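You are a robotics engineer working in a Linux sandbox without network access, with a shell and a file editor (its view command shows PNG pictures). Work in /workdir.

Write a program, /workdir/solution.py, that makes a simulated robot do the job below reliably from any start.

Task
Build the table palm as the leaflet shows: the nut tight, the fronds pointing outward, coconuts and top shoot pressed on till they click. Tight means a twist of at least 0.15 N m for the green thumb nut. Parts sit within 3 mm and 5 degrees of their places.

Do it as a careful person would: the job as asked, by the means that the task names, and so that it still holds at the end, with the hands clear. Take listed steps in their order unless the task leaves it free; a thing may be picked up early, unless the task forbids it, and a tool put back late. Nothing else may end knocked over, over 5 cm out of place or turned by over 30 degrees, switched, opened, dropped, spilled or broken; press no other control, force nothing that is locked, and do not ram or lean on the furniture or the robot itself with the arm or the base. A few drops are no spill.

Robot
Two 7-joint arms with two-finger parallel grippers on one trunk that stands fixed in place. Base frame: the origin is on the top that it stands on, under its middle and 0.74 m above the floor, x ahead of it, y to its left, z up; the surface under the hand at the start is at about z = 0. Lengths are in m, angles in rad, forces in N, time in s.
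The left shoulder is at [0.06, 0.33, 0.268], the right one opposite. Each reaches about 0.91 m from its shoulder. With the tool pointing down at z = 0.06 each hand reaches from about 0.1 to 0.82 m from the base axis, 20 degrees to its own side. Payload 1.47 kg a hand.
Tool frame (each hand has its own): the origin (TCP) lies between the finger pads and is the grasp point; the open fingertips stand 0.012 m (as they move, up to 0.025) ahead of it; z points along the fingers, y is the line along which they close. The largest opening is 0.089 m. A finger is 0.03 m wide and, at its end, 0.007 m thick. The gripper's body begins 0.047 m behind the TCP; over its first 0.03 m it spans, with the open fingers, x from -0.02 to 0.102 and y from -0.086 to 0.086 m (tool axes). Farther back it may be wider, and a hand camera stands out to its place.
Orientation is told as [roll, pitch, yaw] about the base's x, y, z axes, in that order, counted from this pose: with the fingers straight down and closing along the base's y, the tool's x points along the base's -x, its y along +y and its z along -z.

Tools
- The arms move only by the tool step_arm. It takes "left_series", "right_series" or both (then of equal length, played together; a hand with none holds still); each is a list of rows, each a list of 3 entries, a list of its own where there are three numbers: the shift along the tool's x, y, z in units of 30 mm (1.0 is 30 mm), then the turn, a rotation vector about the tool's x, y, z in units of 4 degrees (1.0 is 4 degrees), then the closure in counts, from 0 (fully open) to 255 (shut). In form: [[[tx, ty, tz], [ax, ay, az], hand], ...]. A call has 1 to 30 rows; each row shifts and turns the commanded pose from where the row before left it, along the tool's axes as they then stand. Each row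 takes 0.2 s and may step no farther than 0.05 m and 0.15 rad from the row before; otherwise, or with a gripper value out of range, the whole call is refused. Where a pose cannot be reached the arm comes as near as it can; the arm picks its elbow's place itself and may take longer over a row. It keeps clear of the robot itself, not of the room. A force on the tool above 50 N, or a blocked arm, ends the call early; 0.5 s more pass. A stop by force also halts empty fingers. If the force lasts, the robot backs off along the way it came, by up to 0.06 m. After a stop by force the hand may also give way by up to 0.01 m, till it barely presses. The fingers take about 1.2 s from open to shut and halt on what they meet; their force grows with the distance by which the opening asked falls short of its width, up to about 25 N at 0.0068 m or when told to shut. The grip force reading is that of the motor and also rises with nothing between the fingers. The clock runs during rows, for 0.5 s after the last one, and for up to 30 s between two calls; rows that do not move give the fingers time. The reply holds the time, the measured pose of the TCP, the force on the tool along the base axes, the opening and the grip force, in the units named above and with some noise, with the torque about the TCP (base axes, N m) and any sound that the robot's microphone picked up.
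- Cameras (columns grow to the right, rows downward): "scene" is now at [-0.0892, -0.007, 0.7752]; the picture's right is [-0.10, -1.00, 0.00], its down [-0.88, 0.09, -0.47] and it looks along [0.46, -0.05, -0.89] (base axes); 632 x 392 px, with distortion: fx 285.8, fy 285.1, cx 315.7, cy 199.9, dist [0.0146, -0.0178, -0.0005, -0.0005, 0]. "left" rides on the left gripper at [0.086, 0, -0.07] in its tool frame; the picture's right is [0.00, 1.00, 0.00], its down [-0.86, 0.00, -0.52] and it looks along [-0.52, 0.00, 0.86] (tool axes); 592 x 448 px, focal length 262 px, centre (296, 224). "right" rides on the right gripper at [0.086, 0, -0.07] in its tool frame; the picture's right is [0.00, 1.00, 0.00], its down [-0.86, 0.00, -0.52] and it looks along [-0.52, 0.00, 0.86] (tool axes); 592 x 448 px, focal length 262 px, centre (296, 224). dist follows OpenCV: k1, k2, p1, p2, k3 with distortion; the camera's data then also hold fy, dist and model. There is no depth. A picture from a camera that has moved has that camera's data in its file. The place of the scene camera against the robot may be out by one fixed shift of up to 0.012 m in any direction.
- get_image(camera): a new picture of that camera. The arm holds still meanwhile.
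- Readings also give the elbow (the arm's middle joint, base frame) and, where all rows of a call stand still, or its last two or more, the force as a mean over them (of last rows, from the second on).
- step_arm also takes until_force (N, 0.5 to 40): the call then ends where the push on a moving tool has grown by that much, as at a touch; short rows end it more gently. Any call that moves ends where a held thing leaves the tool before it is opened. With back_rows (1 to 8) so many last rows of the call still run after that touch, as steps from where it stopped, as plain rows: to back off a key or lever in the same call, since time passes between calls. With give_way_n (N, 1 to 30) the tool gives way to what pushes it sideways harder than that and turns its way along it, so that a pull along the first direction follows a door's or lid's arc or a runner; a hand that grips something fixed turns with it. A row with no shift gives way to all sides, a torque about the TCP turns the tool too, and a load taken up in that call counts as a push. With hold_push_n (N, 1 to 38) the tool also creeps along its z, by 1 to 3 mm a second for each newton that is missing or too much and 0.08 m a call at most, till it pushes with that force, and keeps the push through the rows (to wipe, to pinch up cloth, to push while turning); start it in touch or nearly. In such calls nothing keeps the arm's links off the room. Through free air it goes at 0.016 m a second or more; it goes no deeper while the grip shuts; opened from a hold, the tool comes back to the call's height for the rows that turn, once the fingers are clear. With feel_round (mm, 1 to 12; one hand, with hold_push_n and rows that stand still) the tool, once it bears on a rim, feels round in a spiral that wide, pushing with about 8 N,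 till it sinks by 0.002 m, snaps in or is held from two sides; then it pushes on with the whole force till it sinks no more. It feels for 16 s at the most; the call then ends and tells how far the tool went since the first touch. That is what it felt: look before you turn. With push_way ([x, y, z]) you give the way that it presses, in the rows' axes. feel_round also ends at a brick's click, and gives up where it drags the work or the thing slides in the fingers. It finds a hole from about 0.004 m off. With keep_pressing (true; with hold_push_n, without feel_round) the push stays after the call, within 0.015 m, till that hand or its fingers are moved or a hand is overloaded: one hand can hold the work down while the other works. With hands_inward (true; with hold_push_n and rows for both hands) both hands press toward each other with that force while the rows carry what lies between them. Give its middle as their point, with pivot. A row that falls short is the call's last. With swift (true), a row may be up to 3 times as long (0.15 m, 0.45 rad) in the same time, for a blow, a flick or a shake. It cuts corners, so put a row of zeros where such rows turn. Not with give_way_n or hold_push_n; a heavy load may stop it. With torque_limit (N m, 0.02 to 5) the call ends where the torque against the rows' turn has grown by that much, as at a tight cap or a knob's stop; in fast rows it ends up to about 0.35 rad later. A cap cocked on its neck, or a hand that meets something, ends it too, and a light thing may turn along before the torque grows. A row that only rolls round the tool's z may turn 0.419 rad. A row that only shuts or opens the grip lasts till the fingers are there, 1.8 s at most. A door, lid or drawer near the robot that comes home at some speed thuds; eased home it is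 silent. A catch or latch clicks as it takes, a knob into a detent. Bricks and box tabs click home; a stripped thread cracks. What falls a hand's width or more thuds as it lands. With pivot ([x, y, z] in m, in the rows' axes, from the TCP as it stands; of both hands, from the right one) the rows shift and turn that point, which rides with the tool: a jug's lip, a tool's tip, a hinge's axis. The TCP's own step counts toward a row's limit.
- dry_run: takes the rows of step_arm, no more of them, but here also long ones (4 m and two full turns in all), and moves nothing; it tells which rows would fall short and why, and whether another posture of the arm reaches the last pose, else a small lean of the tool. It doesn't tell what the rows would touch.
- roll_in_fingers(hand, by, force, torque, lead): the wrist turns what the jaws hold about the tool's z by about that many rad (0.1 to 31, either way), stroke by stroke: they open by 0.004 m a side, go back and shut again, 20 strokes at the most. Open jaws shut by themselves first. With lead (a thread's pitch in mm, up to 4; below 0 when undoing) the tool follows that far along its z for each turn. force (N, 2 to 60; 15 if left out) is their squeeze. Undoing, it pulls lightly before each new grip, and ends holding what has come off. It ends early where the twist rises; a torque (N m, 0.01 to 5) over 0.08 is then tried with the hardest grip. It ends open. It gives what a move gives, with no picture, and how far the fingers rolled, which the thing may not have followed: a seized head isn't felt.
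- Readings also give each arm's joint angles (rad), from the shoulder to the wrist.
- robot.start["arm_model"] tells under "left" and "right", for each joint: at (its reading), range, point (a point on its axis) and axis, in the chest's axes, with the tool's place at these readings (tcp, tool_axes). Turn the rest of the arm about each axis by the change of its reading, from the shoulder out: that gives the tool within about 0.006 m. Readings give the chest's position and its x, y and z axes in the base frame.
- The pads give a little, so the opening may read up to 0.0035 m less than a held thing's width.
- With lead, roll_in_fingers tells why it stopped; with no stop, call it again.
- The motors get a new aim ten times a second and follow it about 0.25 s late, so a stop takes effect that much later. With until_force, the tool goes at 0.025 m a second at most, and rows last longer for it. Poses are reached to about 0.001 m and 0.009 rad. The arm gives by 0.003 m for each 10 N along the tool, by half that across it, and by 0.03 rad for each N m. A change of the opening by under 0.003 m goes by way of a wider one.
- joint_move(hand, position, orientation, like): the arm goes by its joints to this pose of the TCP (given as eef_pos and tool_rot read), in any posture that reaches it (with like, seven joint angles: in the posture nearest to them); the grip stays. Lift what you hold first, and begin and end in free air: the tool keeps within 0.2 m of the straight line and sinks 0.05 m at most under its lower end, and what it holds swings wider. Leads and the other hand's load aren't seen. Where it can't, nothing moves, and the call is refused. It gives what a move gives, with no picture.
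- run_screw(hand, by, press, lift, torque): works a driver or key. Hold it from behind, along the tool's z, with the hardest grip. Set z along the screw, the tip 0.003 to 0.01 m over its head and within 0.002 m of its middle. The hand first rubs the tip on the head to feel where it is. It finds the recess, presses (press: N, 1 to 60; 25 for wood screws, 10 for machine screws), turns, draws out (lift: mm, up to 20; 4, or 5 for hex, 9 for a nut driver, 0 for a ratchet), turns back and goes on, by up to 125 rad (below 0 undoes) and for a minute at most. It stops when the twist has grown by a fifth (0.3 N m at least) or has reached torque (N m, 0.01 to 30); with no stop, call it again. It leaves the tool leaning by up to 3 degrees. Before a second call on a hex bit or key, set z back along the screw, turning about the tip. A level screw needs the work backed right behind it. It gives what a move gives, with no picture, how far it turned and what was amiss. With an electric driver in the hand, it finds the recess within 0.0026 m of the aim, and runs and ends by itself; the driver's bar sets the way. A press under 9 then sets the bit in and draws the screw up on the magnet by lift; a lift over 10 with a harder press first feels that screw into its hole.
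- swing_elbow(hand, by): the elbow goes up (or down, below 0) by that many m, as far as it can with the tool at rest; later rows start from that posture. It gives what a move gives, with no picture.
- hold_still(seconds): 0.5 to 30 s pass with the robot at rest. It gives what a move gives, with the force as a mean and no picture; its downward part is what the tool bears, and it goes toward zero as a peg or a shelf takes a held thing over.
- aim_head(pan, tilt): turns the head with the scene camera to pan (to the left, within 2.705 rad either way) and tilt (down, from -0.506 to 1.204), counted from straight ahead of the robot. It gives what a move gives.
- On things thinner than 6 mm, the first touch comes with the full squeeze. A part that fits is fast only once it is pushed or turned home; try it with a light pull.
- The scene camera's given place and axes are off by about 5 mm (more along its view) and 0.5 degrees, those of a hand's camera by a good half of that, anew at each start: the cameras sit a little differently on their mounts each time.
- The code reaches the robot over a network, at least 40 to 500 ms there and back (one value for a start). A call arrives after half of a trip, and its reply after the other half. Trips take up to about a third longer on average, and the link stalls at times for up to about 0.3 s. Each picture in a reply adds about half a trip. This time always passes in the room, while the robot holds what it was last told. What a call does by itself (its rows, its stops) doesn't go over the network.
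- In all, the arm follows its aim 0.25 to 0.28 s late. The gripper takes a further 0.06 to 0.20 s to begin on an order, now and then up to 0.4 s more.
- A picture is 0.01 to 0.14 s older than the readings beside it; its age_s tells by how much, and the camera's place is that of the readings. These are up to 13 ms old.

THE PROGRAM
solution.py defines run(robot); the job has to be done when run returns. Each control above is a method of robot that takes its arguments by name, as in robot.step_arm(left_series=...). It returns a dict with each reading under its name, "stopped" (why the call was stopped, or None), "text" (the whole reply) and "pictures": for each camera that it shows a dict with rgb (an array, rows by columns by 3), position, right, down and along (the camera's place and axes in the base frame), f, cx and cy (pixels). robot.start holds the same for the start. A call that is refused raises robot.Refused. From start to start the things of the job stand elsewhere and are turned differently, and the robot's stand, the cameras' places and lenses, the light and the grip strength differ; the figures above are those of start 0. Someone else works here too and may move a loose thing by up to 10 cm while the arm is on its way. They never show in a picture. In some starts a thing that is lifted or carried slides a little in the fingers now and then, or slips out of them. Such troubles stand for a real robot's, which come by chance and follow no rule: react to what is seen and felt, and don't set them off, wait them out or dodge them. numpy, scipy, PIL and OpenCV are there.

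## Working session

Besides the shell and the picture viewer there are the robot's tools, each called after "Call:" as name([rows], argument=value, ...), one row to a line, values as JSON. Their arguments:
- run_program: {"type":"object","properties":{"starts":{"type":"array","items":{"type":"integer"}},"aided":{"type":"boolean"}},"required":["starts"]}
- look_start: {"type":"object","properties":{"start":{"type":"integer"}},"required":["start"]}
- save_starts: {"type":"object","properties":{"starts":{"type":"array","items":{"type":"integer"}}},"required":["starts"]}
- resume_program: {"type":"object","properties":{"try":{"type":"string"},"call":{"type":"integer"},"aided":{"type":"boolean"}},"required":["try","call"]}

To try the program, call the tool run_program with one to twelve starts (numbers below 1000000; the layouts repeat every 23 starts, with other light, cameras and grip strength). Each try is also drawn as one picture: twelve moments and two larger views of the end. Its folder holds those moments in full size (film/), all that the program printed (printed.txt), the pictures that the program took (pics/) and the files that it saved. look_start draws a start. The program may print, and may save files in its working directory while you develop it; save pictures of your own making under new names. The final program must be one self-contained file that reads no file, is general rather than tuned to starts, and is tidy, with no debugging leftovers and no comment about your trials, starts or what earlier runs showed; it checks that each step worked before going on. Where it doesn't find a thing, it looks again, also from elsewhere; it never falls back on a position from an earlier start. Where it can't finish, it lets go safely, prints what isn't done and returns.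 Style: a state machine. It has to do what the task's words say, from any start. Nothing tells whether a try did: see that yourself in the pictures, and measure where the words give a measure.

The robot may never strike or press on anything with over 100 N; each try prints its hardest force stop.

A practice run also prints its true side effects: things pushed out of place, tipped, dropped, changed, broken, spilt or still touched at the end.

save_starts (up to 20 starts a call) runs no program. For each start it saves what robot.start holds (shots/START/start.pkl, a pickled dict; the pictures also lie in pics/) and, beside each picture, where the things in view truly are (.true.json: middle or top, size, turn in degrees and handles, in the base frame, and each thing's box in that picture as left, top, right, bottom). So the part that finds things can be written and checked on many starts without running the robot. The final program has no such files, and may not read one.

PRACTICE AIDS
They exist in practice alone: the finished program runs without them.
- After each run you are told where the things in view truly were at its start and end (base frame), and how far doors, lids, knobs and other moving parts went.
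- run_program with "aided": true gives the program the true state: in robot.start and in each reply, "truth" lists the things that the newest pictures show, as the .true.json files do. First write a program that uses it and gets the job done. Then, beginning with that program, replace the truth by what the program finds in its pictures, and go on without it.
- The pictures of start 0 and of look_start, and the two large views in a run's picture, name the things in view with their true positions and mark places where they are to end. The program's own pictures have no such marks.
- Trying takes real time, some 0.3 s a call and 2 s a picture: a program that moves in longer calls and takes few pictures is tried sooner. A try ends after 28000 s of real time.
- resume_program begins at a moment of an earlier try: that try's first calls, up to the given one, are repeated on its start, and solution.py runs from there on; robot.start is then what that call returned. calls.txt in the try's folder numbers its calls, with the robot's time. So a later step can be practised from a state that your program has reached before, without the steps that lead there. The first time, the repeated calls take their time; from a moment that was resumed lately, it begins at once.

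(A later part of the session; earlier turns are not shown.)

```bash
cd /workdir/dev; cat src/h_table.py src/l_palm.py src/k_hold.py
```

```text
@dataclass(eq=False)
class Part:
    """Its state is "loose", "held", "built" or, if it has turned out to be something else, "stranger"."""
    shape: Shape
    pose: np.ndarray
    state: str = "loose"
    score: float = 0.0
    confirmed: bool = False
    failures: list = field(default_factory=list)

    @property
    def middle(self):
        return carry(self.pose, self.shape.middle)

    @property
    def solids(self):
        return [carry(self.pose, solid) for solid in self.shape.solids]

    @property
    def footprint(self):
        mask = np.zeros(MAP_CELLS, np.uint8)
        for solid in self.solids:
            mark_footprint(mask, solid)
        return mask > 0


TRUNK_PLATE = grid((-0.12, 0.076), (-0.03, 0.03), (0.075, 0.115))
LINK_RADIUS = 0.045
# What a hand keeps off, as ends and radius: for the left arm, from its own shoulder's foot or from the parked arm's.
OWN_FOOT = [((0, 0, 0), (0, 0, 0.163), 0.085), ((0, 0, 0), (0, 0, 0.3), 0.072)]
PARKED_ARM = [((0, 0, 0), (0, 0, 0.6), 0.081), ((0.062, 0.03, 0.273), (0.055, 0.031, 0.382), 0.071)]
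MAST = [((-0.06, 0, 0.1), (-0.11, 0, 0.8), 0.025)]


def bulk(arm, load):
    """Points all over the hand and what it holds, in the tool's frame."""
    return np.vstack(hand_points(round(arm.gap, 2)) + (() if load is None else (load,)))


class Table:
    """All that is known of the things on the table, and how the arms get about among them."""

    def __init__(self, arms):
        self.arms, self.parts = arms, []
        self.clutter = np.zeros(MAP_CELLS, np.float32)
        self.top = np.zeros(MAP_CELLS, bool)
        self.feet = np.zeros(MAP_CELLS, np.float32)
        for arm in arms:
            self.feet[footprint(circle(0.064, 0, centre=arm.shoulder))] = 0.015
            self.feet[footprint(circle(0.05, 0, centre=arm.shoulder))] = 0.33
        self.feet[footprint(circle(0.052, 0))] = 0.075
        self.feet[footprint(grid((-0.1, 0.02), (-0.02, 0.02), (0,)))] = 0.8
        self.columns = np.maximum(self.feet, footprint(TRUNK_PLATE) * np.float32(TRUNK_PLATE[:, 2].max()))

    def other(self, arm):
        return self.arms[arm is self.arms[0]]

    def those(self, state, shape=None):
        return [part for part in self.parts if part.state == state and shape in (None, part.shape)]

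    def lacking(self):
        """How many parts of each shape are not known to be anywhere."""
        known = [part.shape for part in self.parts if part.state != "stranger"]
        return {shape: count - known.count(shape) for shape, count in KIT.items() if known.count(shape) < count}

    def map_clutter(self, scans):
        """Maps what the scans show besides the known parts and the robot."""
        layers = np.array([scan.heights_apart_from(self.parts, [other for other in scans if other is not scan])
                           for scan in scans])
        seen = np.isfinite(layers).any(0) & (widened(self.columns, 0.016) == 0)
        highest, usual = np.zeros((2,) + MAP_CELLS, np.float32)
        highest[seen], usual[seen] = np.nanmax(layers[:, seen], 0), np.nanmedian(layers[:, seen], 0)
        hidden = widened(np.uint8(sum((part.footprint for part in self.parts), np.zeros(MAP_CELLS)) > 0), 0.012) > 0
        self.clutter = np.maximum(tall_things(highest, ~seen), low_things(usual, ~seen, hidden)) * ~hidden
        if self.parts:
            self.top |= footprint(np.array([part.middle for part in self.parts]), 0.04)

    def admit(self, part):
        """Adds a part that may so far have been mapped as clutter."""
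        self.parts.append(part)
        self.clutter[(widened(np.uint8(part.footprint), 0.012) > 0) & (self.clutter < 0.061)] = 0

    def forget_strangers(self):
        """Turns them into clutter, among which a part may yet be found."""
        for part in self.those("stranger"):
            self.clutter = np.maximum(self.clutter, part.footprint * np.float32(np.vstack(part.solids)[:, 2].max()))
            self.parts.remove(part)

    def relief(self, *left_out):
        tops = [(solid[:, 2].max(), solid) for part in self.parts if part not in left_out and part.state != "held"
                for solid in part.solids]
        heights = np.zeros(MAP_CELLS, np.float32)
        for top, corners in sorted(tops, key=first):
            mark_footprint(heights, corners, top)
        return Relief(np.maximum(heights, self.clutter), self.columns)

    def elbow_room(self, arm, poses, links, gap):
        """How far the hand and the links stay off the rest of the robot, the other arm parked."""
        hand, room = carry(poses, hand_outline(round(gap, 2))), np.full(len(poses), 0.1)
        for capsules, foot in ((OWN_FOOT, arm.shoulder), (PARKED_ARM, self.other(arm).shoulder), (MAST, np.zeros(3))):
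            for points, girth in [(hand, 0)] + [(links, LINK_RADIUS)] * (capsules is not OWN_FOOT):
                local = (points - foot * (1, 1, 0)) * (1, arm.outward, 1)
                near = norm(local[..., :2]).min(1) < 0.25
                for start, end, radius in capsules if near.any() else ():
                    room[near] = np.minimum(room[near], distance_to_segment(local[near], start, end).min(1) - radius - girth)
        return room

    def judge(self, arm, poses, gap, relief):
        """A cost for each tool pose: infinite where it is out of reach or touches something."""
        costs = np.full(len(poses), np.inf)
        clear = np.nonzero(relief.hand_clearance(poses, gap) > 0.5 * MM)[0]
        if len(clear):
            joints, room = arm.postures(poses[clear])
            clear, joints, room = clear[room > 0.03], joints[room > 0.03], room[room > 0.03]
        if len(clear):
            links = arm.links(joints)
            crowding = -self.elbow_room(arm, poses[clear], links, gap)
            strain = 4 * np.maximum(0.45 - room, 0) + 120 * np.maximum(crowding + 0.02, 0)
            strain += 0.1 * np.abs(joints[:, 6]) + 0.3 * np.maximum(np.abs(joints[:, 4]) - 0.8, 0)
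            costs[clear] = np.where((crowding < 0) & (relief.arm_clearance(links) > 0), strain, np.inf)
        return costs

    def lifted(self, arm, poses, points, relief, level):
        """The poses raised to pass over everything (`level`: with no dip or slope), and how well the arm can take them."""
        line = poses[:, 2, 3].copy()
        needed = line - relief.clearance(carry(poses, points), 0.016) + 0.016
        for _ in range(3):
            needed = ndimage.maximum_filter1d(needed, 3)
            floor = np.maximum(needed, min(line[0], line[-1]) if level else line)
            poses[:, 2, 3] = np.minimum(np.maximum.accumulate(floor), np.maximum.accumulate(floor[::-1])[::-1])
            joints, room = arm.postures(poses)
            links = arm.links(joints)
            lacking = np.maximum(-relief.arm_clearance(links), 0)
            if lacking.max() < 2 * MM and poses[:, 2, 3].max() < 0.55:
                return poses, min(room.min(), 10 * self.elbow_room(arm, poses, links, arm.gap).min())
            needed = np.where(lacking > 0, poses[:, 2, 3] + lacking + 5 * MM, needed)
        return poses, -np.inf

    def route(self, arm, goal, relief, load=None):
        """Poses that lead up, over everything and straight down to goal, or None."""
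        points = bulk(arm, load)
        start, end = arm.polar(arm.aim, arm.joints[6]), arm.polar(goal, arm.postures(goal[None])[0][0, 6])
        detours = [[np.r_[radius, station[1:4], lean * station[4:]] for station in (start, end)]
                   for radius, lean in ((0.42, 0), (0.3, 1), (0.3, 0), (0.55, 1), (0.23, 1), (0.23, 0))]
        awkward = []
        for detour in [[]] + detours:
            poses = np.array([arm.aim] + arm.sweep([start, *detour, end]))
            poses, ease = self.lifted(arm, poses, points, relief, load is not None)
            path = [arm.aim]
            for pose in [*poses, goal] if np.isfinite(ease) else ():
                if norm(difference(pose, path[-1])) > 1e-4:
                    path += straight(path[-1], pose, 0.045 if load is None else 0.035, 0.14)
            path = path[1:] or path
            if ease > 0 and arm.reaches(path):
                return path
            if -np.inf < ease <= 0:
                awkward.append((-ease, path))
        return next((path for _, path in sorted(awkward, key=first)[:3] if arm.reaches(path)), None)

    def perch(self, arm, pose):
        """The place high up, between the shoulder and a pose, where the arm can safely move by its joints."""
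        _, bearing, _, twist, _, _ = arm.polar(pose)
        bearing = arm.outward * np.clip(arm.outward * bearing, -60 * DEG * self.other(arm).parked, 100 * DEG)
        return arm.from_polar(0.42, bearing, HIGH, np.clip(twist, -2.7, 2.7))

    def edge_toward(self, arm, goal, relief, load):
        """A straight way that touches nothing and brings the hand nearer to goal or more upright, or None."""
        points, gain = bulk(arm, load), goal[2, 3] - arm.aim[2, 3]
        righting = np.cross(UP, arm.aim[:3, 2])
        changes = [np.r_[way, share * righting] for way in grid((-0.07, 0, 0.07), (-0.07, 0, 0.07), (0, gain / 3, gain))
                   for share in (0, 0.5, 1)[:1 + 2 * (norm(righting) > 0.1)] if share or norm(way) > 0.02]
        for change in sorted(changes, key=lambda change: norm(arm.aim[:3, 3] + change[:3] - goal[:3, 3])):
            passed = np.array(straight(arm.aim, nudged(arm.aim, change), 0.01, 0.03))
            path, plumb = straight(arm.aim, passed[-1]), not np.delete(change, 2).any()
            if (plumb or relief.clearance(carry(passed, points), CELL).min() > 0) and arm.reaches(path):
                return path
        return None

    def rise(self, arm, load=None):
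        """Brings the hand up to its perch, or near it."""
        for _ in range(6):
            perch, relief = self.perch(arm, arm.aim), self.relief()
            if arm.aim[2, 3] > HIGH - 0.03 and norm(arm.aim[:3, 3] - perch[:3, 3]) < 0.2:
                return
            path = self.route(arm, perch, relief, load) or self.edge_toward(arm, perch, relief, load)
            if path is None:
                break
            arm.play(path)
        raise Setback("the hand can't rise")

    def park(self, arm):
        if not arm.parked:
            self.rise(arm)
            arm.swing_to(arm.parking)

    def way_to(self, arm, goal, relief, load=None, bearable_drift=-1):
        """A route to goal, for which an arm that is parked, has wandered far or finds none first swings round."""
        path = None if arm.parked or arm.drift > 1.0 else self.route(arm, goal, relief, load)
        if path is None and (arm.parked or arm.drift > bearable_drift):
            self.rise(arm, load)
            arm.swing_to(self.perch(arm, goal))
            path = self.route(arm, goal, relief, load)
        return path

    def vantage_points(self, arm, target, radius, distance, tilts, relief):
        """Tool poses from which the arm's camera sees a thing, and their costs."""
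        sight = (LENS @ arm.mount)[:3] @ np.array([[0, 0], [-0.22, 0], [0.975, 0], [0, 1]])
        options = list(itertools.product(np.arange(0, 360, 24) * DEG, np.array(tilts) * DEG,
                                         np.array([1, 1.25, 1.6, 2.1]) * distance))
        poses = np.array([tool_pose(target, yaw, tilt) @ shift(*-(sight @ (far, 1))) for yaw, tilt, far in options])
        costs = self.judge(arm, poses, arm.gap, relief) + [2.5 * (far / distance - 1) for _, _, far in options]
        eyes = carry(poses, LENS[:3, 3])
        costs[~relief.open_sight(eyes, target, radius) | (relief.hand_clearance(poses, arm.gap) < 0.015)] = np.inf
        return poses, costs

    def views_of(self, arm, target, radius, distance, apart, tilts=(-25, -5, 20, 42)):
        """Yields pictures of a place, each from another side."""
        relief = self.relief()
        poses, costs = self.vantage_points(arm, target, radius, distance, tilts, relief)
        sights = carry(poses, LENS[:3, 3]) - target
        twists = np.array([arm.polar(pose)[3] for pose in poses])
        while np.isfinite(costs).any():
            best = np.argmin(costs + 0.35 * np.abs(twists - arm.polar(arm.aim, arm.joints[6])[3]))
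            path = self.way_to(arm, poses[best], relief, bearable_drift=0.5)
            costs[best] = np.inf
            if path is not None:
                arm.play(path, settle=2)
                costs += 6 * np.maximum(1 - angle_between(sights, sights[best]) / apart, 0)
                yield arm.look()

    def overviews_of(self, arm, target):
        return self.views_of(arm, target, 0.03, 0.3, 45 * DEG, (10, 25, 45))

    def scans_of(self, arm, place):
        """Yields scans of the table round a place, each from another side."""
        for view in self.overviews_of(arm, np.r_[place[:2], 0.02]):
            station, views = arm.aim, [view]
            inward = turn(z=heading(arm.shoulder - station[:3, 3]))
            for step in ((0, 0.05, 0), (0.05, 0, 0)):
                paths = (self.route(arm, shift(*carry(inward, step) * sign) @ station, self.relief()) for sign in (1, -1))
                path = next(filter(None, paths), None)
                if path:
                    arm.play(path, settle=2)
                    views.append(arm.look())
            if len(views) == 3:
                yield Scan(views)


SURVEYS = [[(0.28, -50, 10), (0.28, 10, 10), (0.28, 70, 10), (0.54, 45, 22), (0.54, 3, 22), (0.54, -38, 22)],
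           [(0.25, -25, 0), (0.25, 40, 0), (0.25, 105, 0), (0.58, 75, 32), (0.58, 25, 32), (0.58, -18, 32)],
           [(0.4, -45, 20), (0.4, 25, 20), (0.4, 95, 20), (0.66, 55, 42), (0.66, 12, 42), (0.66, -30, 42)]]
SURVEY_HEIGHT = 0.38


def survey(arms, stations):
    """Both hands pass over the table, side by side, and take three pictures at each station (radius, bearing, tilt)."""
    trios = []
    for arm in arms:
        arm.closure = 255
    mirrored = [station for _, ring in itertools.groupby(stations, lambda station: station[0])
                for station in list(ring)[::-1]]
    for pair in zip(stations, mirrored):
        views = {arm: [] for arm in arms}
        for offset in ((0, 0), (0, 0.06), (0.06, 0)):
            paths = {}
            for arm, (radius, bearing, tilt) in zip(arms, pair):
                bearing = arm.outward * bearing * DEG
                station = arm.from_polar(radius, bearing, SURVEY_HEIGHT, tilt=tilt * DEG)
                paths[arm] = arm.arc(shift(*turn(z=bearing)[:2, :2] @ offset) @ station)
            play_together(paths, settle=2)
            for arm in arms:
                views[arm].append(arm.look())
        trios += [trio for trio in views.values() if norm(trio[0].eye - trio[2].eye) > 0.04]
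    return trios



# ---------------------------------------------------------------- the palm

BASE_TOP = 23.8 * MM
STACKED = {**dict.fromkeys(RINGS, 16 * MM), COLLAR: 30 * MM, CROWN: 26 * MM, NUT: 20 * MM}
PLUGGED = {COCONUT: 6.5 * MM, FROND: 12.2 * MM, SHOOT: 6.5 * MM}
CLICKING = (COCONUT, SHOOT)
LEAD, TIGHT = 1.25 * MM, 0.15
DROOP = shift(z=6 * MM) @ turn(y=3.5 * DEG) @ shift(z=-6 * MM)


def shape_due(table):
    return next((shape for shape, count in KIT.items() if len(table.those("built", shape)) < count), None)


def keystone(table):
    """The highest disc of the palm, which shows where the palm stands."""
    discs = [part for part in table.those("built") if part.shape in (BASE, *RINGS, COLLAR, CROWN)]
    return max(discs or table.those("loose", BASE), key=lambda part: part.pose[2, 3])


def hole_evidence(shape, pose, views):
    """How well the pictures bear out the holes round a disc's hub."""
    total, count = 0.0, 10
    for view in views:
        points, normals, outer = shape.outline(view, pose, 2.0)
        pixels = view.project(carry(pose, points))
        rims = ~outer & view.shows(pixels) & (norm(points[:, :2]) > 0.015)
        total += rims.sum() * edge_evidence(view, None, pixels[rims], normals[rims], 1).max()
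        count += rims.sum()
    return total / count


def disc_sighting(shape, pose, views):
    """The pose in which the pictures show a disc of the palm. It may have turned on the rod by any angle."""
    pose = refine(shape, pose, views, ON_TABLE, WIDE_REACH)
    if shape in (COLLAR, CROWN):
        turns = [pose @ turn(z=angle) for angle in np.arange(-shape.period / 2, shape.period / 2, 3 * DEG)]
        score, best = max(((hole_evidence(shape, other, views), other) for other in turns), key=first)
        if score > max(hole_evidence(shape, pose, views) + 0.12, 0.3):
            pose = refine(shape, best, views, ON_TABLE, (3, 2, 1.5))
    return pose


def move_palm(table, pose, play=0.0):
    """Moves the palm so that its highest disc has this pose; a shift within `play` is that disc's alone."""
    top = keystone(table)
    way, spun = (pose - top.pose)[:2, 3], heading(pose[:, 0]) - heading(top.pose[:, 0])
    motion = shift(*top.pose[:2, 3] + way * (norm(way) > play)) @ turn(z=spun) @ shift(*-top.pose[:2, 3])
    for part in table.those("built"):
        part.pose = motion @ part.pose
    top.pose = pose
    return motion


def free_seats(table, shape):
    """The poses in which a part of this shape can be built in next."""
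    spins = [turn(z=angle * DEG) for angle in range(0, 360, 15)]
    if shape is COCONUT:
        mouths = [table.those("built", COLLAR)[0].pose @ shift(*socket) @ spun for socket in SOCKETS for spun in spins]
    elif shape is FROND:
        mouths = [table.those("built", CROWN)[0].pose @ shift(*slot) @ turn(z=heading(slot)) for slot in SLOTS]
    else:
        height = BASE_TOP + sum(STACKED.get(part.shape, 0) for part in table.those("built"))
        mouths = [shift(*table.those("built", BASE)[0].pose[:2, 3], height) @ spun for spun in spins]
    seats = [mouth @ shift(z=-PLUGGED.get(shape, 0)) for mouth in mouths]
    return [seat for seat in seats if all(norm(seat[:3, 3] - part.pose[:3, 3]) > 0.01 for part in table.those("built", shape))]


def entry_height(shape, seat):
    """How far over its seat a part first meets the palm."""
    return PLUGGED.get(shape, ROD_TOP - seat[2, 3])


def covered_by(table, shape, seat):
    """The loose parts that would be hard or impossible to take with a part of this shape in this seat."""
    cover = Part(shape, seat, "built")
    before = {part: Planner(table, part).ease() for part in table.those("loose")
              if norm(part.middle[:2] - cover.middle[:2]) < 0.2}
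    table.parts.append(cover)
    covered = {part for part, ease in before.items() if Planner(table, part).ease() < ease}
    table.parts.remove(cover)
    return covered


def pressing_pose(table, part):
    """An arm and the pose in which its shut fingertips rest on top of a part."""
    top = carry(part.pose, (0, 0, part.shape.corners[:, 2].max()))
    poses = np.array([tool_pose(top, yaw * DEG, tilt * DEG) @ shift(z=-fingertip(SHUT))
                      for yaw in range(0, 360, 15) for tilt in (0, -10, 10)])
    built = table.those("built")
    points, relief = points_of([other for other in built if other is not part]), table.relief(*built)
    awkward = [0.8 * (5 - hand_distance(shift(z=-4 * MM) @ pose, SHUT, points) / MM) + 60 * (1 + pose[2, 2]) for pose in poses]
    options = [(cost, arm, pose) for arm in table.arms
               for cost, pose in zip(table.judge(arm, poses, SHUT, relief) + awkward, poses) if np.isfinite(cost)]
    if not options:
        raise Setback("no way to press it")
    return min(options, key=first)[1:]


def twist_range(table, arm):
    """How far either way the hand can twist about the upright line that it stands on."""
    place = arm.polar(arm.aim, arm.joints[6])
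    twists = np.linspace(-2.9, 2.9, 59)
    poses = np.array([arm.from_polar(*place[:3], twist) for twist in twists])
    stretches, _ = ndimage.label(np.isfinite(table.judge(arm, poses, 0.035, table.relief(*table.those("built")))))
    nearest = np.argmin(np.abs(twists - place[3]) + 10 * (stretches == 0))
    return twists[stretches == stretches[nearest]][[0, -1]]


# ---------------------------------------------------------------- a part in the fingers, a part in its seat

IN_FINGERS = (0.003, 0.0007, 0.003, 0.02, 0.1, 0.02)
MISREAD_AT_MOST = np.array([0, 0, 4.5 * MM, 5 * DEG, 5 * DEG, 5 * DEG])
SLIDES = [np.array([x * MM, 0, z * MM, 0, tilt * DEG, 0]) for x, z, tilt in grid((-4, 0, 4), (-6, 0, 6), (-12, 0, 12))]
IN_SEAT = (0.002, 0.002, 0.003, 0.03, 0.03, 0.1)
WIDE_REACH = (8, 5, 3, 2, 1.5)
PRESENT = 0.15


def watch_hold(shape, hold, view):
    """Brings a hold up to date from a picture of the part in the fingers.

    One picture tells little of distance and tilt, so these are read against the first picture of the hold."""
    known = view.tool @ inverse(hold.pose) @ shift(*hold.centre)
    sight, across = unit(known[:3, 3] - view.eye), view.tool[:3, 1]
    axes = np.c_[np.cross(across, sight), across, sight]
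    to_base = np.kron(np.eye(2), axes)

    def moved(change):
        return nudged(known, to_base @ change) @ shift(*-hold.centre)

    def fitted(change):
        pose = refine(shape, moved(change), [view], IN_FINGERS, pivot=hold.centre, axes=axes)
        return merit(shape, pose, [view]), difference(pose @ shift(*hold.centre), known) @ to_base

    misread = np.zeros(6) if hold.misread is None else hold.misread
    unmoved = merit(shape, moved(misread), [view])
    score, change = fitted(misread)
    if 0 < unmoved and score < max(0.6 * hold.merit, 0.2):
        best = max((fitted(misread + slide) for slide in SLIDES), key=first)
        score, change = best if best[0] > max(score + 0.2, 0.75 * hold.merit) else (score, change)
    dev_show("hand %.2f/%.2f" % (score, unmoved), [view], Part(shape, moved(change)))  #D
    change = (change - misread) * (score > PRESENT and unmoved > 0)
    log("in hand %.2f/%.2f/%.2f" % (score, unmoved, hold.merit), (change * np.repeat([1000, 1 / DEG], 3)).round(1))  #D
    if hold.misread is None:
        hold.misread, hold.merit = change * (np.abs(change) < MISREAD_AT_MOST), score
        change = change - hold.misread
    elif score < unmoved + 0.08 or (abs(change[0]) < 0.8 * MM and abs(change[4]) < 2 * DEG):
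        change = np.clip(change, -0.8 * MM, 0.8 * MM) * (1, 1, 0, 0, 0, 0)
    hold.pose = inverse(moved(change)) @ view.tool


def sighting(part, views):
    """The pose in which the pictures show a part that should be in its seat, or None if they don't show it."""
    pose = refine(part.shape, part.pose, views, IN_SEAT, WIDE_REACH)
    score = merit(part.shape, pose, views)
    log("sighting %s %.2f" % (part.shape.name, score), (difference(pose @ shift(*part.shape.middle), part.pose @ shift(*part.shape.middle)) * np.repeat([1000, 1 / DEG], 3)).round(1))  #D
    dev_show("seat %.2f" % score, views, Part(part.shape, pose))  #D
    return pose if score > PRESENT else None


def in_place(part, pose):
    """Whether a sighted pose agrees with the part's seat. A part on the rod may have moved with the whole palm."""
    if pose is None:
        return False
    root = np.array([0, 0, 0.015])
    offset = (carry(pose, root) - carry(part.pose, root)) * ((0.4, 0.4, 1) if part.shape in STACKED else 1)
    askew = spin(inverse(part.pose) @ pose) * (1, 1, part.shape is FROND)
    return norm(offset) < 4 * MM and norm(askew) < 8 * DEG
```

```bash
cd /workdir/dev; grep -n -a "TROUBLE" ../runs/027_start183/log.txt; cat lg.sh; grep -n -a "^==\|^--\|^##" ../runs/027_start183/log.txt | head -5; sed -n 560,600p ../runs/027_start183/log.txt | cut -c1-200
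```

```text
354:!! TROUBLE Setback('the part did not go in')
777:!! TROUBLE Setback('no way there')
799:!! TROUBLE Setback('the part did not come up')
1005:!! TROUBLE Setback('the part did not go in')
1017:!! TROUBLE Setback('the part did not go in')
1058:!! TROUBLE Setback('the palm is not where it stood')
1073:!! TROUBLE Setback('no view of the palm')
1077:!! TROUBLE Setback('no view of the palm')
1081:!! TROUBLE Setback('no view of the palm')
1085:!! TROUBLE Setback('no view of the palm')
1089:!! TROUBLE Setback('no view of the palm')
1093:!! TROUBLE Setback('no view of the palm')
1097:!! TROUBLE Setback('no view of the palm')
1101:!! TROUBLE Setback('no view of the palm')
1105:!! TROUBLE Setback('no view of the palm')
1109:!! TROUBLE Setback('no view of the palm')
#!/bin/bash
# lg.sh run_start from to : compact log lines
sed -n "$2,$3p" /workdir/runs/$1*/log.txt | sed -E -e 's/ step_arm//' -e 's/ cpu [0-9]+ [0-9:]+( [0-9]+MB)?//' -e 's/stopped in row ([0-9]+) \((left|right) hand\):/STOP\1/' -e 's/the force on the tool changed by as much.?/force/' -e "s/'until_force'/uf/" -e 's/, / /g' -e 's/  +/ /g' | cut -c1-${4:-190}
1:== wake   call 0 cpu 0 20:11:47 90MB
3:== survey   call 3 cpu 2 20:11:51 93MB
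45:== choose   call 60 cpu 21 20:15:20 100MB
46:== locate_palm   call 60 cpu 21 20:15:20 100MB
53:== choose   call 73 cpu 21 20:15:52 100MB
  #427 713.9 step_arm  l n5 [0.346, -0.0312, 0.1952] F[-1.0, 0.4, -0.8] M[0.02, 0.0, 0.03] g0.0276/0  
== check coconut  call 427 cpu 68 20:34:45 115MB
sighting coconut 0.48 [ 0.  -0.2  0.8 -0.1  0.2 -0.2]
== choose coconut  call 428 cpu 68 20:34:46 115MB
== locate coconut  call 428 cpu 69 20:34:47 115MB
  #430 718.1 step_arm  l n12 [0.3669, -0.2287, 0.077] F[-0.2, 0.5, 0.1] M[0.03, 0.01, 0.01] g0.0276/0  
  #433 724.9 step_arm  l n30 [0.3484, -0.1337, 0.1657] F[-1.0, -0.1, 0.2] M[0.0, -0.01, -0.01] g0.0276/0  
  #434 726.9 step_arm  l n7 [0.3974, -0.2108, 0.0765] F[0.5, 0.0, -0.4] M[0.01, -0.01, -0.01] g0.0276/0  
locate 0.63 survey 0.69
== plan coconut  call 435 cpu 69 20:34:59 115MB
== take coconut  call 435 cpu 70 20:35:00 115MB
step take:l 1.2 a0/0 > mount:l 1.2 a0/0 open 34 at [ 388. -227.    0.] tool [-64.  -0.  -0.] out [-0.   -0.    0.04]
  #436 729.2 step_arm  l n1 [0.3977, -0.211, 0.0765] F[0.6, -0.7, 0.3] M[-0.01, 0.0, 0.01] g0.0336/0  
  #438 732.5 step_arm  l n13 [0.3867, -0.2275, 0.0745] F[-0.8, 0.2, 0.0] M[0.0, 0.03, -0.03] g0.0336/0  
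hover 0.55
  refit [-0.   0.1  0.   0.   0.  -1.7]
  #440 735.3 step_arm {'until_force': 5} l n10 [0.3871, -0.2277, 0.038] F[0.2, -0.4, 0.0] M[-0.02, 0.01, 0.0] g0.0336/0  
  #441 736.5 step_arm {'until_force': 5} l n3 [0.3873, -0.2269, 0.0351] F[0.2, 0.0, -0.4] M[-0.02, -0.01, 0.02] g0.0336/0  
  #442 737.9 step_arm  l n1 [0.3872, -0.2268, 0.034] F[0.4, -0.7, -0.3] M[0.01, -0.02, 0.02] g0.0200/28  
  #443 738.7 step_arm  l n1 [0.3872, -0.2268, 0.034] F[-0.9, 0.1, -0.7] M[0.01, -0.01, -0.03] g0.0200/28  
gap 20.0 of 20.4 [-0.   0.6 -0.3  0.8 -1.8 -4.5]
in hand 0.38/0.37/0.00 [-0.3  0.  -1.3 -0.1 -1.3  0.1]
== lift coconut  call 444 cpu 70 20:35:12 115MB
  #445 740.7 step_arm  l n6 [0.387, -0.2271, 0.0746] F[0.4, 0.0, 0.8] M[0.01, 0.03, 0.01] g0.0200/28  
  #446 744.3 step_arm  l n15 [0.3872, -0.227, 0.0743] F[-0.6, -0.3, -0.3] M[0.01, -0.01, 0.0] g0.0200/28  
load [-0.17, 0.05, -0.09]
== proceed coconut  call 446 cpu 70 20:35:18 115MB
step mount:l 1.6 a0/0 open 34 at [308. -53. 121.] tool [-119.   -0.   -0.] out None
== bring coconut  call 446 cpu 70 20:35:18 115MB
  #448 748.0 step_arm  l n15 [0.3071, -0.0536, 0.191] F[-0.2, -0.4, 0.2] M[-0.02, 0.0, 0.05] g0.0200/28  
in hand 0.43/0.43/0.38 [-0.1 -0.   0.5 -0.1  0.   0. ]
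target 0.66/0.67 [-0.4  0.3 -0.   0.   0.  -1.7]
  #450 750.3 step_arm {'until_force': 5} l n7 [0.308, -0.0525, 0.1686] F[-0.1, 0.0, 0.0] M[-0.01, -0.01, 0.0] g0.0200/28  
  #451 751.5 step_arm {'until_force': 5} l n3 [0.3069, -0.0529, 0.1659] F[1.3, -0.4, -0.3] M[0.0, 0.02, -0.01] g0.0200/29  
== enter coconut  call 451 cpu 70 20:35:28 115MB
over seat [-0.8 -0.3 11.2 -2.5  3.7  5.9]
  #452 754.3 step_arm {'until_force': 4} l n11 [0.3077, -0.0527, 0.1545] F[-0.2, 0.7, 0.9] M[-0.02, -0.04, 0.05] g0.0200/28 stopped in row 11 (left hand): the force on the tool changed by as muc ['hea
  sunk [ 0.1 -0.1 -0.2 -1.7  1.   5.9]
entered at peck 0 [0. 0.]
== seat coconut  call 452 cpu 70 20:35:34 115MB
  #453 755.3 step_arm  l n1 [0.3077, -0.0527, 0.1544] F[-0.2, 0.0, 0.4] M[0.03, -0.02, -0.02] g0.0279/0  
```

```bash
cd /workdir; ls runs/027_start183 | grep -v "^ck"; ls runs/027_start183/film
```

```text
calls.txt
film
film.png
log.txt
pics
printed.txt
rec.pkl
show
solution.py
00_0s.png
01_40s.png
02_103s.png
03_175s.png
04_244s.png
05_346s.png
06_483s.png
07_675s.png
08_878s.png
09_1098s.png
10_1284s.png
11_1428s.png
```

```bash
cd /workdir/dev; sed -n 3,45p ../runs/027_start183/log.txt | grep -a found; ./lg.sh 027_start183 715 860 170
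```

```text
found small ring 1.08 [ 259. -246.    8.] tilt 0
found small ring 1.08 [149. -38.   8.] tilt 0
found medium ring 1.05 [ 385. -346.    8.] tilt 0
found medium ring 0.95 [113.  36.   8.] tilt 0
found large ring 0.86 [ 167. -257.    8.] tilt 0
found collar 0.82 [ 281. -335.   15.] tilt 0
found nut 0.78 [446.  90.  10.] tilt 0
found coconut 0.7 [ 392. -126.   14.] tilt 0
found frond 0.69 [338.  95.  16.] tilt 11
found coconut 0.69 [ 388. -228.   14.] tilt 0
found coconut 0.69 [ 275. -157.   14.] tilt 0
found large ring 0.67 [ 557. -344.    8.] tilt 0
found crown 0.62 [ 170. -393.   13.] tilt 0
found frond 0.55 [443. 292.  23.] tilt 156
found frond 0.51 [ 62. 156.  16.] tilt 11
found frond 0.51 [390. 243.  28.] tilt 2
found base 0.5 [320. -28.  94.] tilt 0
found frond 0.5 [290. 241.  28.] tilt 4
found frond 0.47 [240. 240.  27.] tilt 2
found top shoot 0.44 [ 221. -116.   22.] tilt 0
 #537 901.1 {uf: 5} r n3 [0.3199 -0.0298 0.2084] F[0.0 0.2 0.4] M[0.0 0.01 0.0] g0.0314/0 
 #538 902.8 r n1 [0.3201 -0.0301 0.2095] F[-0.5 -1.6 3.6] M[-0.01 0.01 0.01] g0.0246/14 
 #539 903.6 r n1 [0.3202 -0.03 0.2095] F[-1.7 -3.8 4.6] M[-0.03 0.05 -0.01] g0.0246/13 
 #540 908.4 {'torque_limit': 0.1} r n21 [0.3202 -0.03 0.2078] F[0.2 -0.1 1.2] M[0.02 -0.01 0.01] g0.0246/13 
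 stroke 5.80 turned 26.1 height 0.5
 #541 909.4 r n1 [0.3202 -0.03 0.2077] F[0.1 0.0 0.2] M[0.0 -0.02 -0.01] g0.0322/0 
 #542 913.4 r n17 [0.3199 -0.0294 0.2072] F[0.8 0.4 0.4] M[0.01 0.01 -0.01] g0.0322/0 
 #543 914.6 {uf: 5} r n3 [0.3198 -0.0295 0.2072] F[0.7 -0.2 -0.5] M[0.02 0.01 0.0] g0.0322/0 
 #544 915.8 {uf: 5} r n3 [0.3197 -0.0295 0.2072] F[0.1 0.6 -0.9] M[0.0 0.0 -0.03] g0.0322/0 
 #545 917.5 r n1 [0.3202 -0.0298 0.2072] F[2.0 -0.6 0.6] M[-0.01 -0.09 -0.01] g0.0243/10 
 #546 918.3 r n1 [0.3202 -0.0298 0.2072] F[-0.3 0.5 3.3] M[0.0 0.02 -0.05] g0.0243/11 
 #547 923.1 {'torque_limit': 0.1} r n21 [0.3201 -0.0296 0.2055] F[-1.7 4.4 -0.1] M[0.01 -0.08 0.0] g0.0243/10 
 stroke 5.80 turned 31.9 height -1.8
 #548 924.3 r n1 [0.3209 -0.03 0.2065] F[0.2 -0.3 -0.5] M[-0.01 0.0 0.0] g0.0314/0 
 #549 928.3 r n17 [0.3205 -0.03 0.2058] F[0.3 -0.1 0.1] M[-0.03 0.0 -0.02] g0.0314/0 
 #550 929.5 {uf: 5} r n3 [0.3205 -0.0301 0.2058] F[0.7 0.3 -0.7] M[-0.02 0.01 0.01] g0.0314/0 
 #551 930.7 {uf: 5} r n3 [0.3206 -0.0296 0.2068] F[-0.7 0.4 -0.2] M[0.01 -0.01 0.0] g0.0314/0 
 #552 932.1 r n1 [0.3203 -0.0297 0.208] F[-0.4 -0.5 1.7] M[0.0 0.01 0.02] g0.0241/10 
 #553 932.9 r n1 [0.3203 -0.0297 0.208] F[-0.9 -1.3 5.2] M[-0.04 0.03 -0.01] g0.0241/11 
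 #554 937.7 {'torque_limit': 0.1} r n21 [0.3206 -0.0292 0.2061] F[1.3 4.3 -0.2] M[0.16 0.0 0.01] g0.0232/9 
 stroke 5.80 turned 37.7 height -1.2
 #555 938.7 r n1 [0.3204 -0.0302 0.206] F[0.0 0.6 0.5] M[0.0 -0.02 -0.01] g0.0317/0 
 #556 942.7 r n17 [0.3204 -0.0303 0.2054] F[0.0 -0.1 -0.6] M[-0.04 0.02 -0.02] g0.0317/0 
 #557 943.9 {uf: 5} r n3 [0.3205 -0.0303 0.2065] F[0.0 0.0 1.2] M[0.02 0.02 -0.01] g0.0317/0 
 #558 945.1 {uf: 5} r n3 [0.3204 -0.0301 0.2074] F[-0.5 0.4 1.2] M[-0.03 0.0 0.02] g0.0317/0 
 #559 946.3 r n1 [0.3201 -0.0297 0.2074] F[0.0 0.2 0.8] M[0.0 -0.02 0.02] g0.0247/13 
 #560 947.1 r n1 [0.3201 -0.0298 0.2074] F[-2.6 1.2 4.2] M[-0.02 0.05 0.01] g0.0247/13 
 #561 948.6 {'torque_limit': 0.1} r n21 [0.3199 -0.0299 0.2067] F[-0.3 -0.6 0.5] M[0.04 -0.04 -0.01] g0.0230/8 STOP3 the torque grew by the amount asked; th 
 stroke 5.81 turned 38.7 height -0.6
 #562 949.6 r n1 [0.3199 -0.0299 0.2066] F[-0.6 0.2 -0.5] M[-0.04 0.0 0.04] g0.0312/0 
 #563 950.8 r n3 [0.3199 -0.0299 0.2066] F[0.6 0.2 0.0] M[0.04 -0.01 -0.01] g0.0312/0 
 #564 952.0 {uf: 5} r n3 [0.3199 -0.0299 0.2066] F[0.4 0.4 0.3] M[-0.02 -0.03 -0.01] g0.0312/0 
 #565 953.2 {uf: 5} r n3 [0.3199 -0.03 0.2066] F[0.2 -0.9 0.9] M[-0.01 0.0 -0.02] g0.0312/0 
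 #566 954.6 r n1 [0.3209 -0.0301 0.2066] F[-0.5 -0.3 0.0] M[-0.01 0.03 0.0] g0.0233/28 
 #567 955.4 r n1 [0.3209 -0.0301 0.2066] F[-1.1 -2.9 1.1] M[-0.01 -0.04 -0.02] g0.0233/28 
 #568 959.1 {'torque_limit': 0.22499999999999998} r n26 [0.3207 -0.0303 0.2066] F[-0.2 -0.7 -0.2] M[-0.06 0.03 -0.17] g0.0233/28 STOP8 the torque grew by the amount asked
 stroke 1.00 turned 39.7 height -0.7
 #569 960.3 r n1 [0.3207 -0.0303 0.2065] F[0.3 -0.2 -0.8] M[-0.02 0.03 -0.02] g0.0324/0 
 #570 961.5 r n3 [0.3207 -0.0304 0.218] F[-0.8 0.4 -0.1] M[-0.02 0.03 -0.02] g0.0324/0 
 #571 963.1 r n5 [0.3206 -0.0311 0.2477] F[0.2 0.0 -0.7] M[-0.02 -0.01 -0.04] g0.0324/0 
== check nut call 571
sighting nut 0.27 [-0.8 0. -1.4 -0.2 -0.6 0.3]
== choose nut call 572
== locate_palm nut call 572
 #574 965.9 r n9 [0.3305 -0.0371 0.2391] F[0.1 0.4 -0.4] M[0.01 0.03 0.01] g0.0324/0 
 #577 969.5 r n14 [0.3812 -0.0755 0.1818] F[0.4 0.6 0.9] M[-0.01 -0.02 -0.02] g0.0324/0 
 #580 975.8 r n27 [0.3105 -0.0386 0.238] F[0.0 -0.2 0.1] M[-0.02 -0.03 0.0] g0.0324/0 
palm 0.62 [-0.5 0.1 -0. -0. -0. -3.2]
== choose nut call 581
== locate frond call 581
 #583 990.9 r n7 [0.3321 -0.0122 0.4039] F[0.4 0.1 0.2] M[0.04 0.0 0.04] g0.0324/0 
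 #584 993.1 joint_move {'hand': 'right' 'position': [0.21734704230762164 -0.7620407359131548 0.40098533086264465] 'orientation': [0.0 0.0 1.9198621771937623] 'like': [-1.
 #585 996.4 joint_move {'hand': 'left' 'position': [0.2695883422995514 -0.0342895741959686 0.39964191038130664] 'orientation': [0.0 0.0 2.3630893086955513] 'like': [1.047
 #587 1000.1 l n15 [0.0678 0.1359 0.1272] F[0.8 0.8 -0.1] M[-0.02 -0.05 -0.01] g0.0279/0 
 #590 1006.8 l n23 [-0.0221 0.1951 0.077] F[-0.2 -0.3 -0.6] M[-0.01 0.02 0.03] g0.0279/0 
locate 0.50 survey 0.51
== plan frond call 591
== take frond call 591
step take:l 7.2 c-15/9 > put down:l 5.1 c-15/9 > take:l 4.0 b0/0 > mount:l 1.9 b0/0 open 20 at [ 68. 206. 2.] tool [-97. -27. -0.] out [-0.0002 0. 0.04 ]
 #592 1010.3 l n1 [-0.022 0.1951 0.0769] F[0.9 0.9 0.3] M[0.01 0.03 0.0] g0.0205/0 
 #594 1016.3 l n25 [0.268 -0.0329 0.398] F[0.0 0.7 -1.2] M[-0.01 0.02 -0.02] g0.0205/0 
 #595 1019.3 joint_move {'hand': 'left' 'position': [0.26945102336183946 -0.034070600547024835 0.39964811895521213] 'orientation': [0.0 0.0 1.9199756415094877] 'like': [1
!! TROUBLE Setback('no way there')
== recover frond call 595
== choose frond call 595
== locate frond call 595
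 #597 1035.3 l n13 [0.3161 0.1186 0.0921] F[0.2 0.8 -0.3] M[0.01 0.01 0.01] g0.0205/0 
 #600 1040.3 l n21 [0.3357 0.0914 0.0976] F[-0.5 -0.1 -0.4] M[0.01 -0.02 -0.04] g0.0205/0 
locate 0.76 survey 0.69
== plan frond call 601
== take frond call 601
step take:l 2.1 a-32/10 > mount:l 1.7 a-32/10 open 20 at [387. 107. 2.] tool [ 14. -20. 0.] out [-0. 0.0001 0.04 ]
 #602 1042.7 l n1 [0.3358 0.0914 0.0976] F[0.7 0.9 0.9] M[-0.02 0.0 -0.03] g0.0205/0 
 #604 1045.6 l n11 [0.3792 0.1045 0.0954] F[0.5 -1.2 0.6] M[0.01 -0.01 -0.02] g0.0205/0 
hover 0.88
 refit [ 0.1 -0. -0. 0.1 -0.2 -0.1]
 #606 1048.4 {uf: 5} l n10 [0.3786 0.1045 0.06] F[0.1 -0.2 0.1] M[0.04 0.01 0.0] g0.0205/0 
 #607 1049.6 {uf: 5} l n3 [0.3782 0.1035 0.0556] F[0.5 -0.7 -0.2] M[0.02 0.02 0.02] g0.0205/0 
 #608 1051.0 l n1 [0.3782 0.1036 0.0555] F[-0.1 -0.6 -0.4] M[0.02 0.01 0.01] g0.0063/26 
 #609 1051.8 l n1 [0.3782 0.1035 0.0555] F[0.1 -0.3 0.0] M[-0.03 -0.05 0.01] g0.0063/27 
gap 6.3 of 5.8 [-0.7 -0.8 0.1 -0.6 -1.1 0.6]
in hand 0.68/0.72/0.00 [ 0.1 -0. -0.6 0.3 1.3 -1. ]
== lift frond call 610
 #611 1054.2 l n6 [0.3791 0.1041 0.0937] F[0.2 -1.5 1.1] M[0.0 0.01 0.01] g0.0000/22 STOP6 the held thing left the tool; the comman 
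!! TROUBLE Setback('the part did not come up')
== recover frond call 611
 #612 1055.2 l n2 [0.3791 0.1041 0.0936] F[0.8 0.6 -0.4] M[0.0 0.0 -0.04] g0.0000/23 
 #613 1056.4 l n1 [0.3791 0.1041 0.0936] F[0.7 -0.3 -0.5] M[0.0 0.0 0.02] g0.0127/0 
 #614 1057.6 l n3 [0.3787 0.1044 0.107] F[0.0 0.0 -0.1] M[0.0 -0.01 0.02] g0.0127/0 
 #615 1059.2 l n5 [0.3781 0.1045 0.1348] F[-0.3 0.9 0.3] M[0.01 0.04 0.01] g0.0127/0 
== choose frond call 615
== seek frond call 615
 #617 1061.6 l n8 [0.351 0.1037 0.241] F[0.5 0.7 -0.7] M[-0.03 -0.01 0.0] g0.0127/0 
 #620 1063.2 l n4 [0.3205 0.0669 0.2395] F[0.1 0.4 0.4] M[0.02 0.03 0.02] g0.0127/0 
 #623 1065.1 l n5 [0.3119 0.1354 0.2383] F[0.2 0.1 0.1] M[0.02 0.02 0.01] g0.0127/0 
== choose frond call 624
found frond 0.73 [336. 95. 15.] tilt 12
== locate frond call 624
 #626 1081.2 l n7 [0.3312 0.0951 0.0984] F[0.0 -0.5 0.1] M[-0.02 0.02 -0.02] g0.0127/0 
 #629 1085.7 l n18 [0.2665 0.0629 0.0429] F[-0.6 0.0 0.7] M[0.03 0.01 0.01] g0.0127/0 
locate 0.69 survey 0.73
== plan frond call 630
== take frond call 630
step take:l 2.1 a-32/10 > mount:l 1.7 a-32/10 open 20 at [385. 107. 2.] tool [ 15. -20. 0.] out [-0. 0. 0.04]
 #631 1088.3 l n1 [0.2665 0.063 0.0428] F[0.3 -0.6 -0.2] M[0.0 0.02 0.0] g0.0200/0 
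 #633 1092.4 l n17 [0.3775 0.1043 0.0965] F[0.2 0.2 0.0] M[0.01 -0.01 -0.01] g0.0200/0 
hover 0.89
 refit [-0.5 0.1 -0.9 -0.1 0.3 0.1]
 #635 1095.2 {uf: 5} l n10 [0.377 0.1049 0.0594] F[-0.2 -0.6 0.6] M[-0.02 -0.02 -0.01] g0.0200/0 
 #636 1096.6 {uf: 5} l n4 [0.3766 0.1037 0.0529] F[0.5 -0.7 -0.1] M[-0.03 -0.01 0.02] g0.0200/0 
 #637 1098.0 l n1 [0.3773 0.1037 0.0545] F[0.9 -1.4 3.9] M[0.0 0.03 -0.01] g0.0059/27 
 #638 1098.8 l n1 [0.3772 0.1037 0.0545] F[1.2 -0.1 2.9] M[-0.01 0.01 -0.02] g0.0059/27 
gap 5.9 of 5.8 [ 0.4 -0.8 0.1 -1.8 -1.3 0. ]
in hand 0.70/0.73/0.00 [-0.6 -0. -1.1 -0.2 1.2 -0.2]
== lift frond call 639
 #640 1100.8 l n6 [0.3763 0.1052 0.0924] F[0.4 -0.2 0.3] M[-0.03 0.02 0.01] g0.0059/28 
 #641 1104.4 l n15 [0.3761 0.1051 0.0923] F[0.8 -0.3 0.1] M[-0.01 -0.01 0.03] g0.0059/27 
load [0.01 -0.14 -0.08]
== proceed frond call 641
step mount:l 2.2 a-32/10 open 20 at [321. 0. 152.] tool [-93. -32. -0.] out None
== bring frond call 641
 #643 1109.1 l n20 [0.3217 -0.0038 0.2477] F[0.4 0.5 -0.6] M[0.02 -0.02 -0.01] g0.0059/28 
in hand 0.57/0.54/0.70 [ 0.3 0. -0.8 -0. -0.1 0. ]
target 0.61/0.52 [ 0.4 1.5 0. 0. -0. -0.4]
 #645 1111.4 {uf: 5} l n7 [0.3207 -0.0038 0.2247] F[-0.1 0.7 -1.0] M[-0.01 0.01 0.02] g0.0059/27 
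 #646 1112.6 {uf: 5} l n3 [0.3204 -0.0046 0.2223] F[-0.8 -0.3 0.8] M[0.02 0.0 -0.05] g0.0059/27 
== enter frond call 646
over seat [ 0.1 -0.8 16.8 0.4 -2.6 0.9]
 #647 1114.7 {uf: 4} l n13 [0.3211 -0.005 0.2178] F[0.3 -0.2 0.8] M[-0.04 0.02 0.01] g0.0059/27 STOP7 force
 sunk [ 0.8 -1.2 12.3 0.4 -2.6 0.9]
 #648 1116.3 {uf: 9} l n10 [0.3206 -0.005 0.2178] F[0.2 0.4 0.8] M[-0.02 0.0 -0.02] g0.0059/27 STOP5 force
 sunk [ 0.3 -1.2 12.3 0.4 -2.6 0.9]
 #649 1117.8 l n4 [0.3205 -0.0047 0.2196] F[-0.5 0.0 0.1] M[0.0 -0.02 0.0] g0.0059/27 
 #650 1119.4 {uf: 4} l n11 [0.321 -0.0052 0.2177] F[-0.5 0.7 0.7] M[-0.01 0.0 0.01] g0.0059/27 STOP5 force
 sunk [ 0.5 -1.4 12.2 0.5 -0. 0.5]
 #651 1120.8 l n4 [0.3192 -0.0017 0.2207] F[-0.4 -0.3 -0.1] M[0.04 0.01 -0.03] g0.0059/27 
 #652 1123.6 {uf: 4} l n11 [0.3206 -0.0014 0.2067] F[1.8 1.1 1.3] M[0.11 -0.08 0.01] g0.0059/28 
 sunk [ 0.2 2.6 1.2 3.4 -1.9 -0.6]
entered at peck 2 [2. 0.]
== seat frond call 652
 #653 1125.0 {uf: 4} l n7 [0.3202 -0.0013 0.2062] F[1.3 0.2 1.2] M[0.02 -0.02 0.0] g0.0059/27 STOP4 force
 sunk [-0. 2.6 0.7 1.3 -4.3 -0.2]
 #654 1126.2 l n1 [0.3202 -0.0013 0.2062] F[0.0 -0.5 0.6] M[0.0 -0.01 0.02] g0.0128/0 
 #655 1127.4 l n3 [0.3204 -0.0021 0.2182] F[-0.9 -0.1 -0.1] M[0.01 -0.03 0.01] g0.0128/0 
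 #656 1129.0 l n5 [0.3218 -0.0012 0.2457] F[-0.7 -0.1 0.1] M[0.0 -0.02 0.01] g0.0128/0 
== check frond call 656
```

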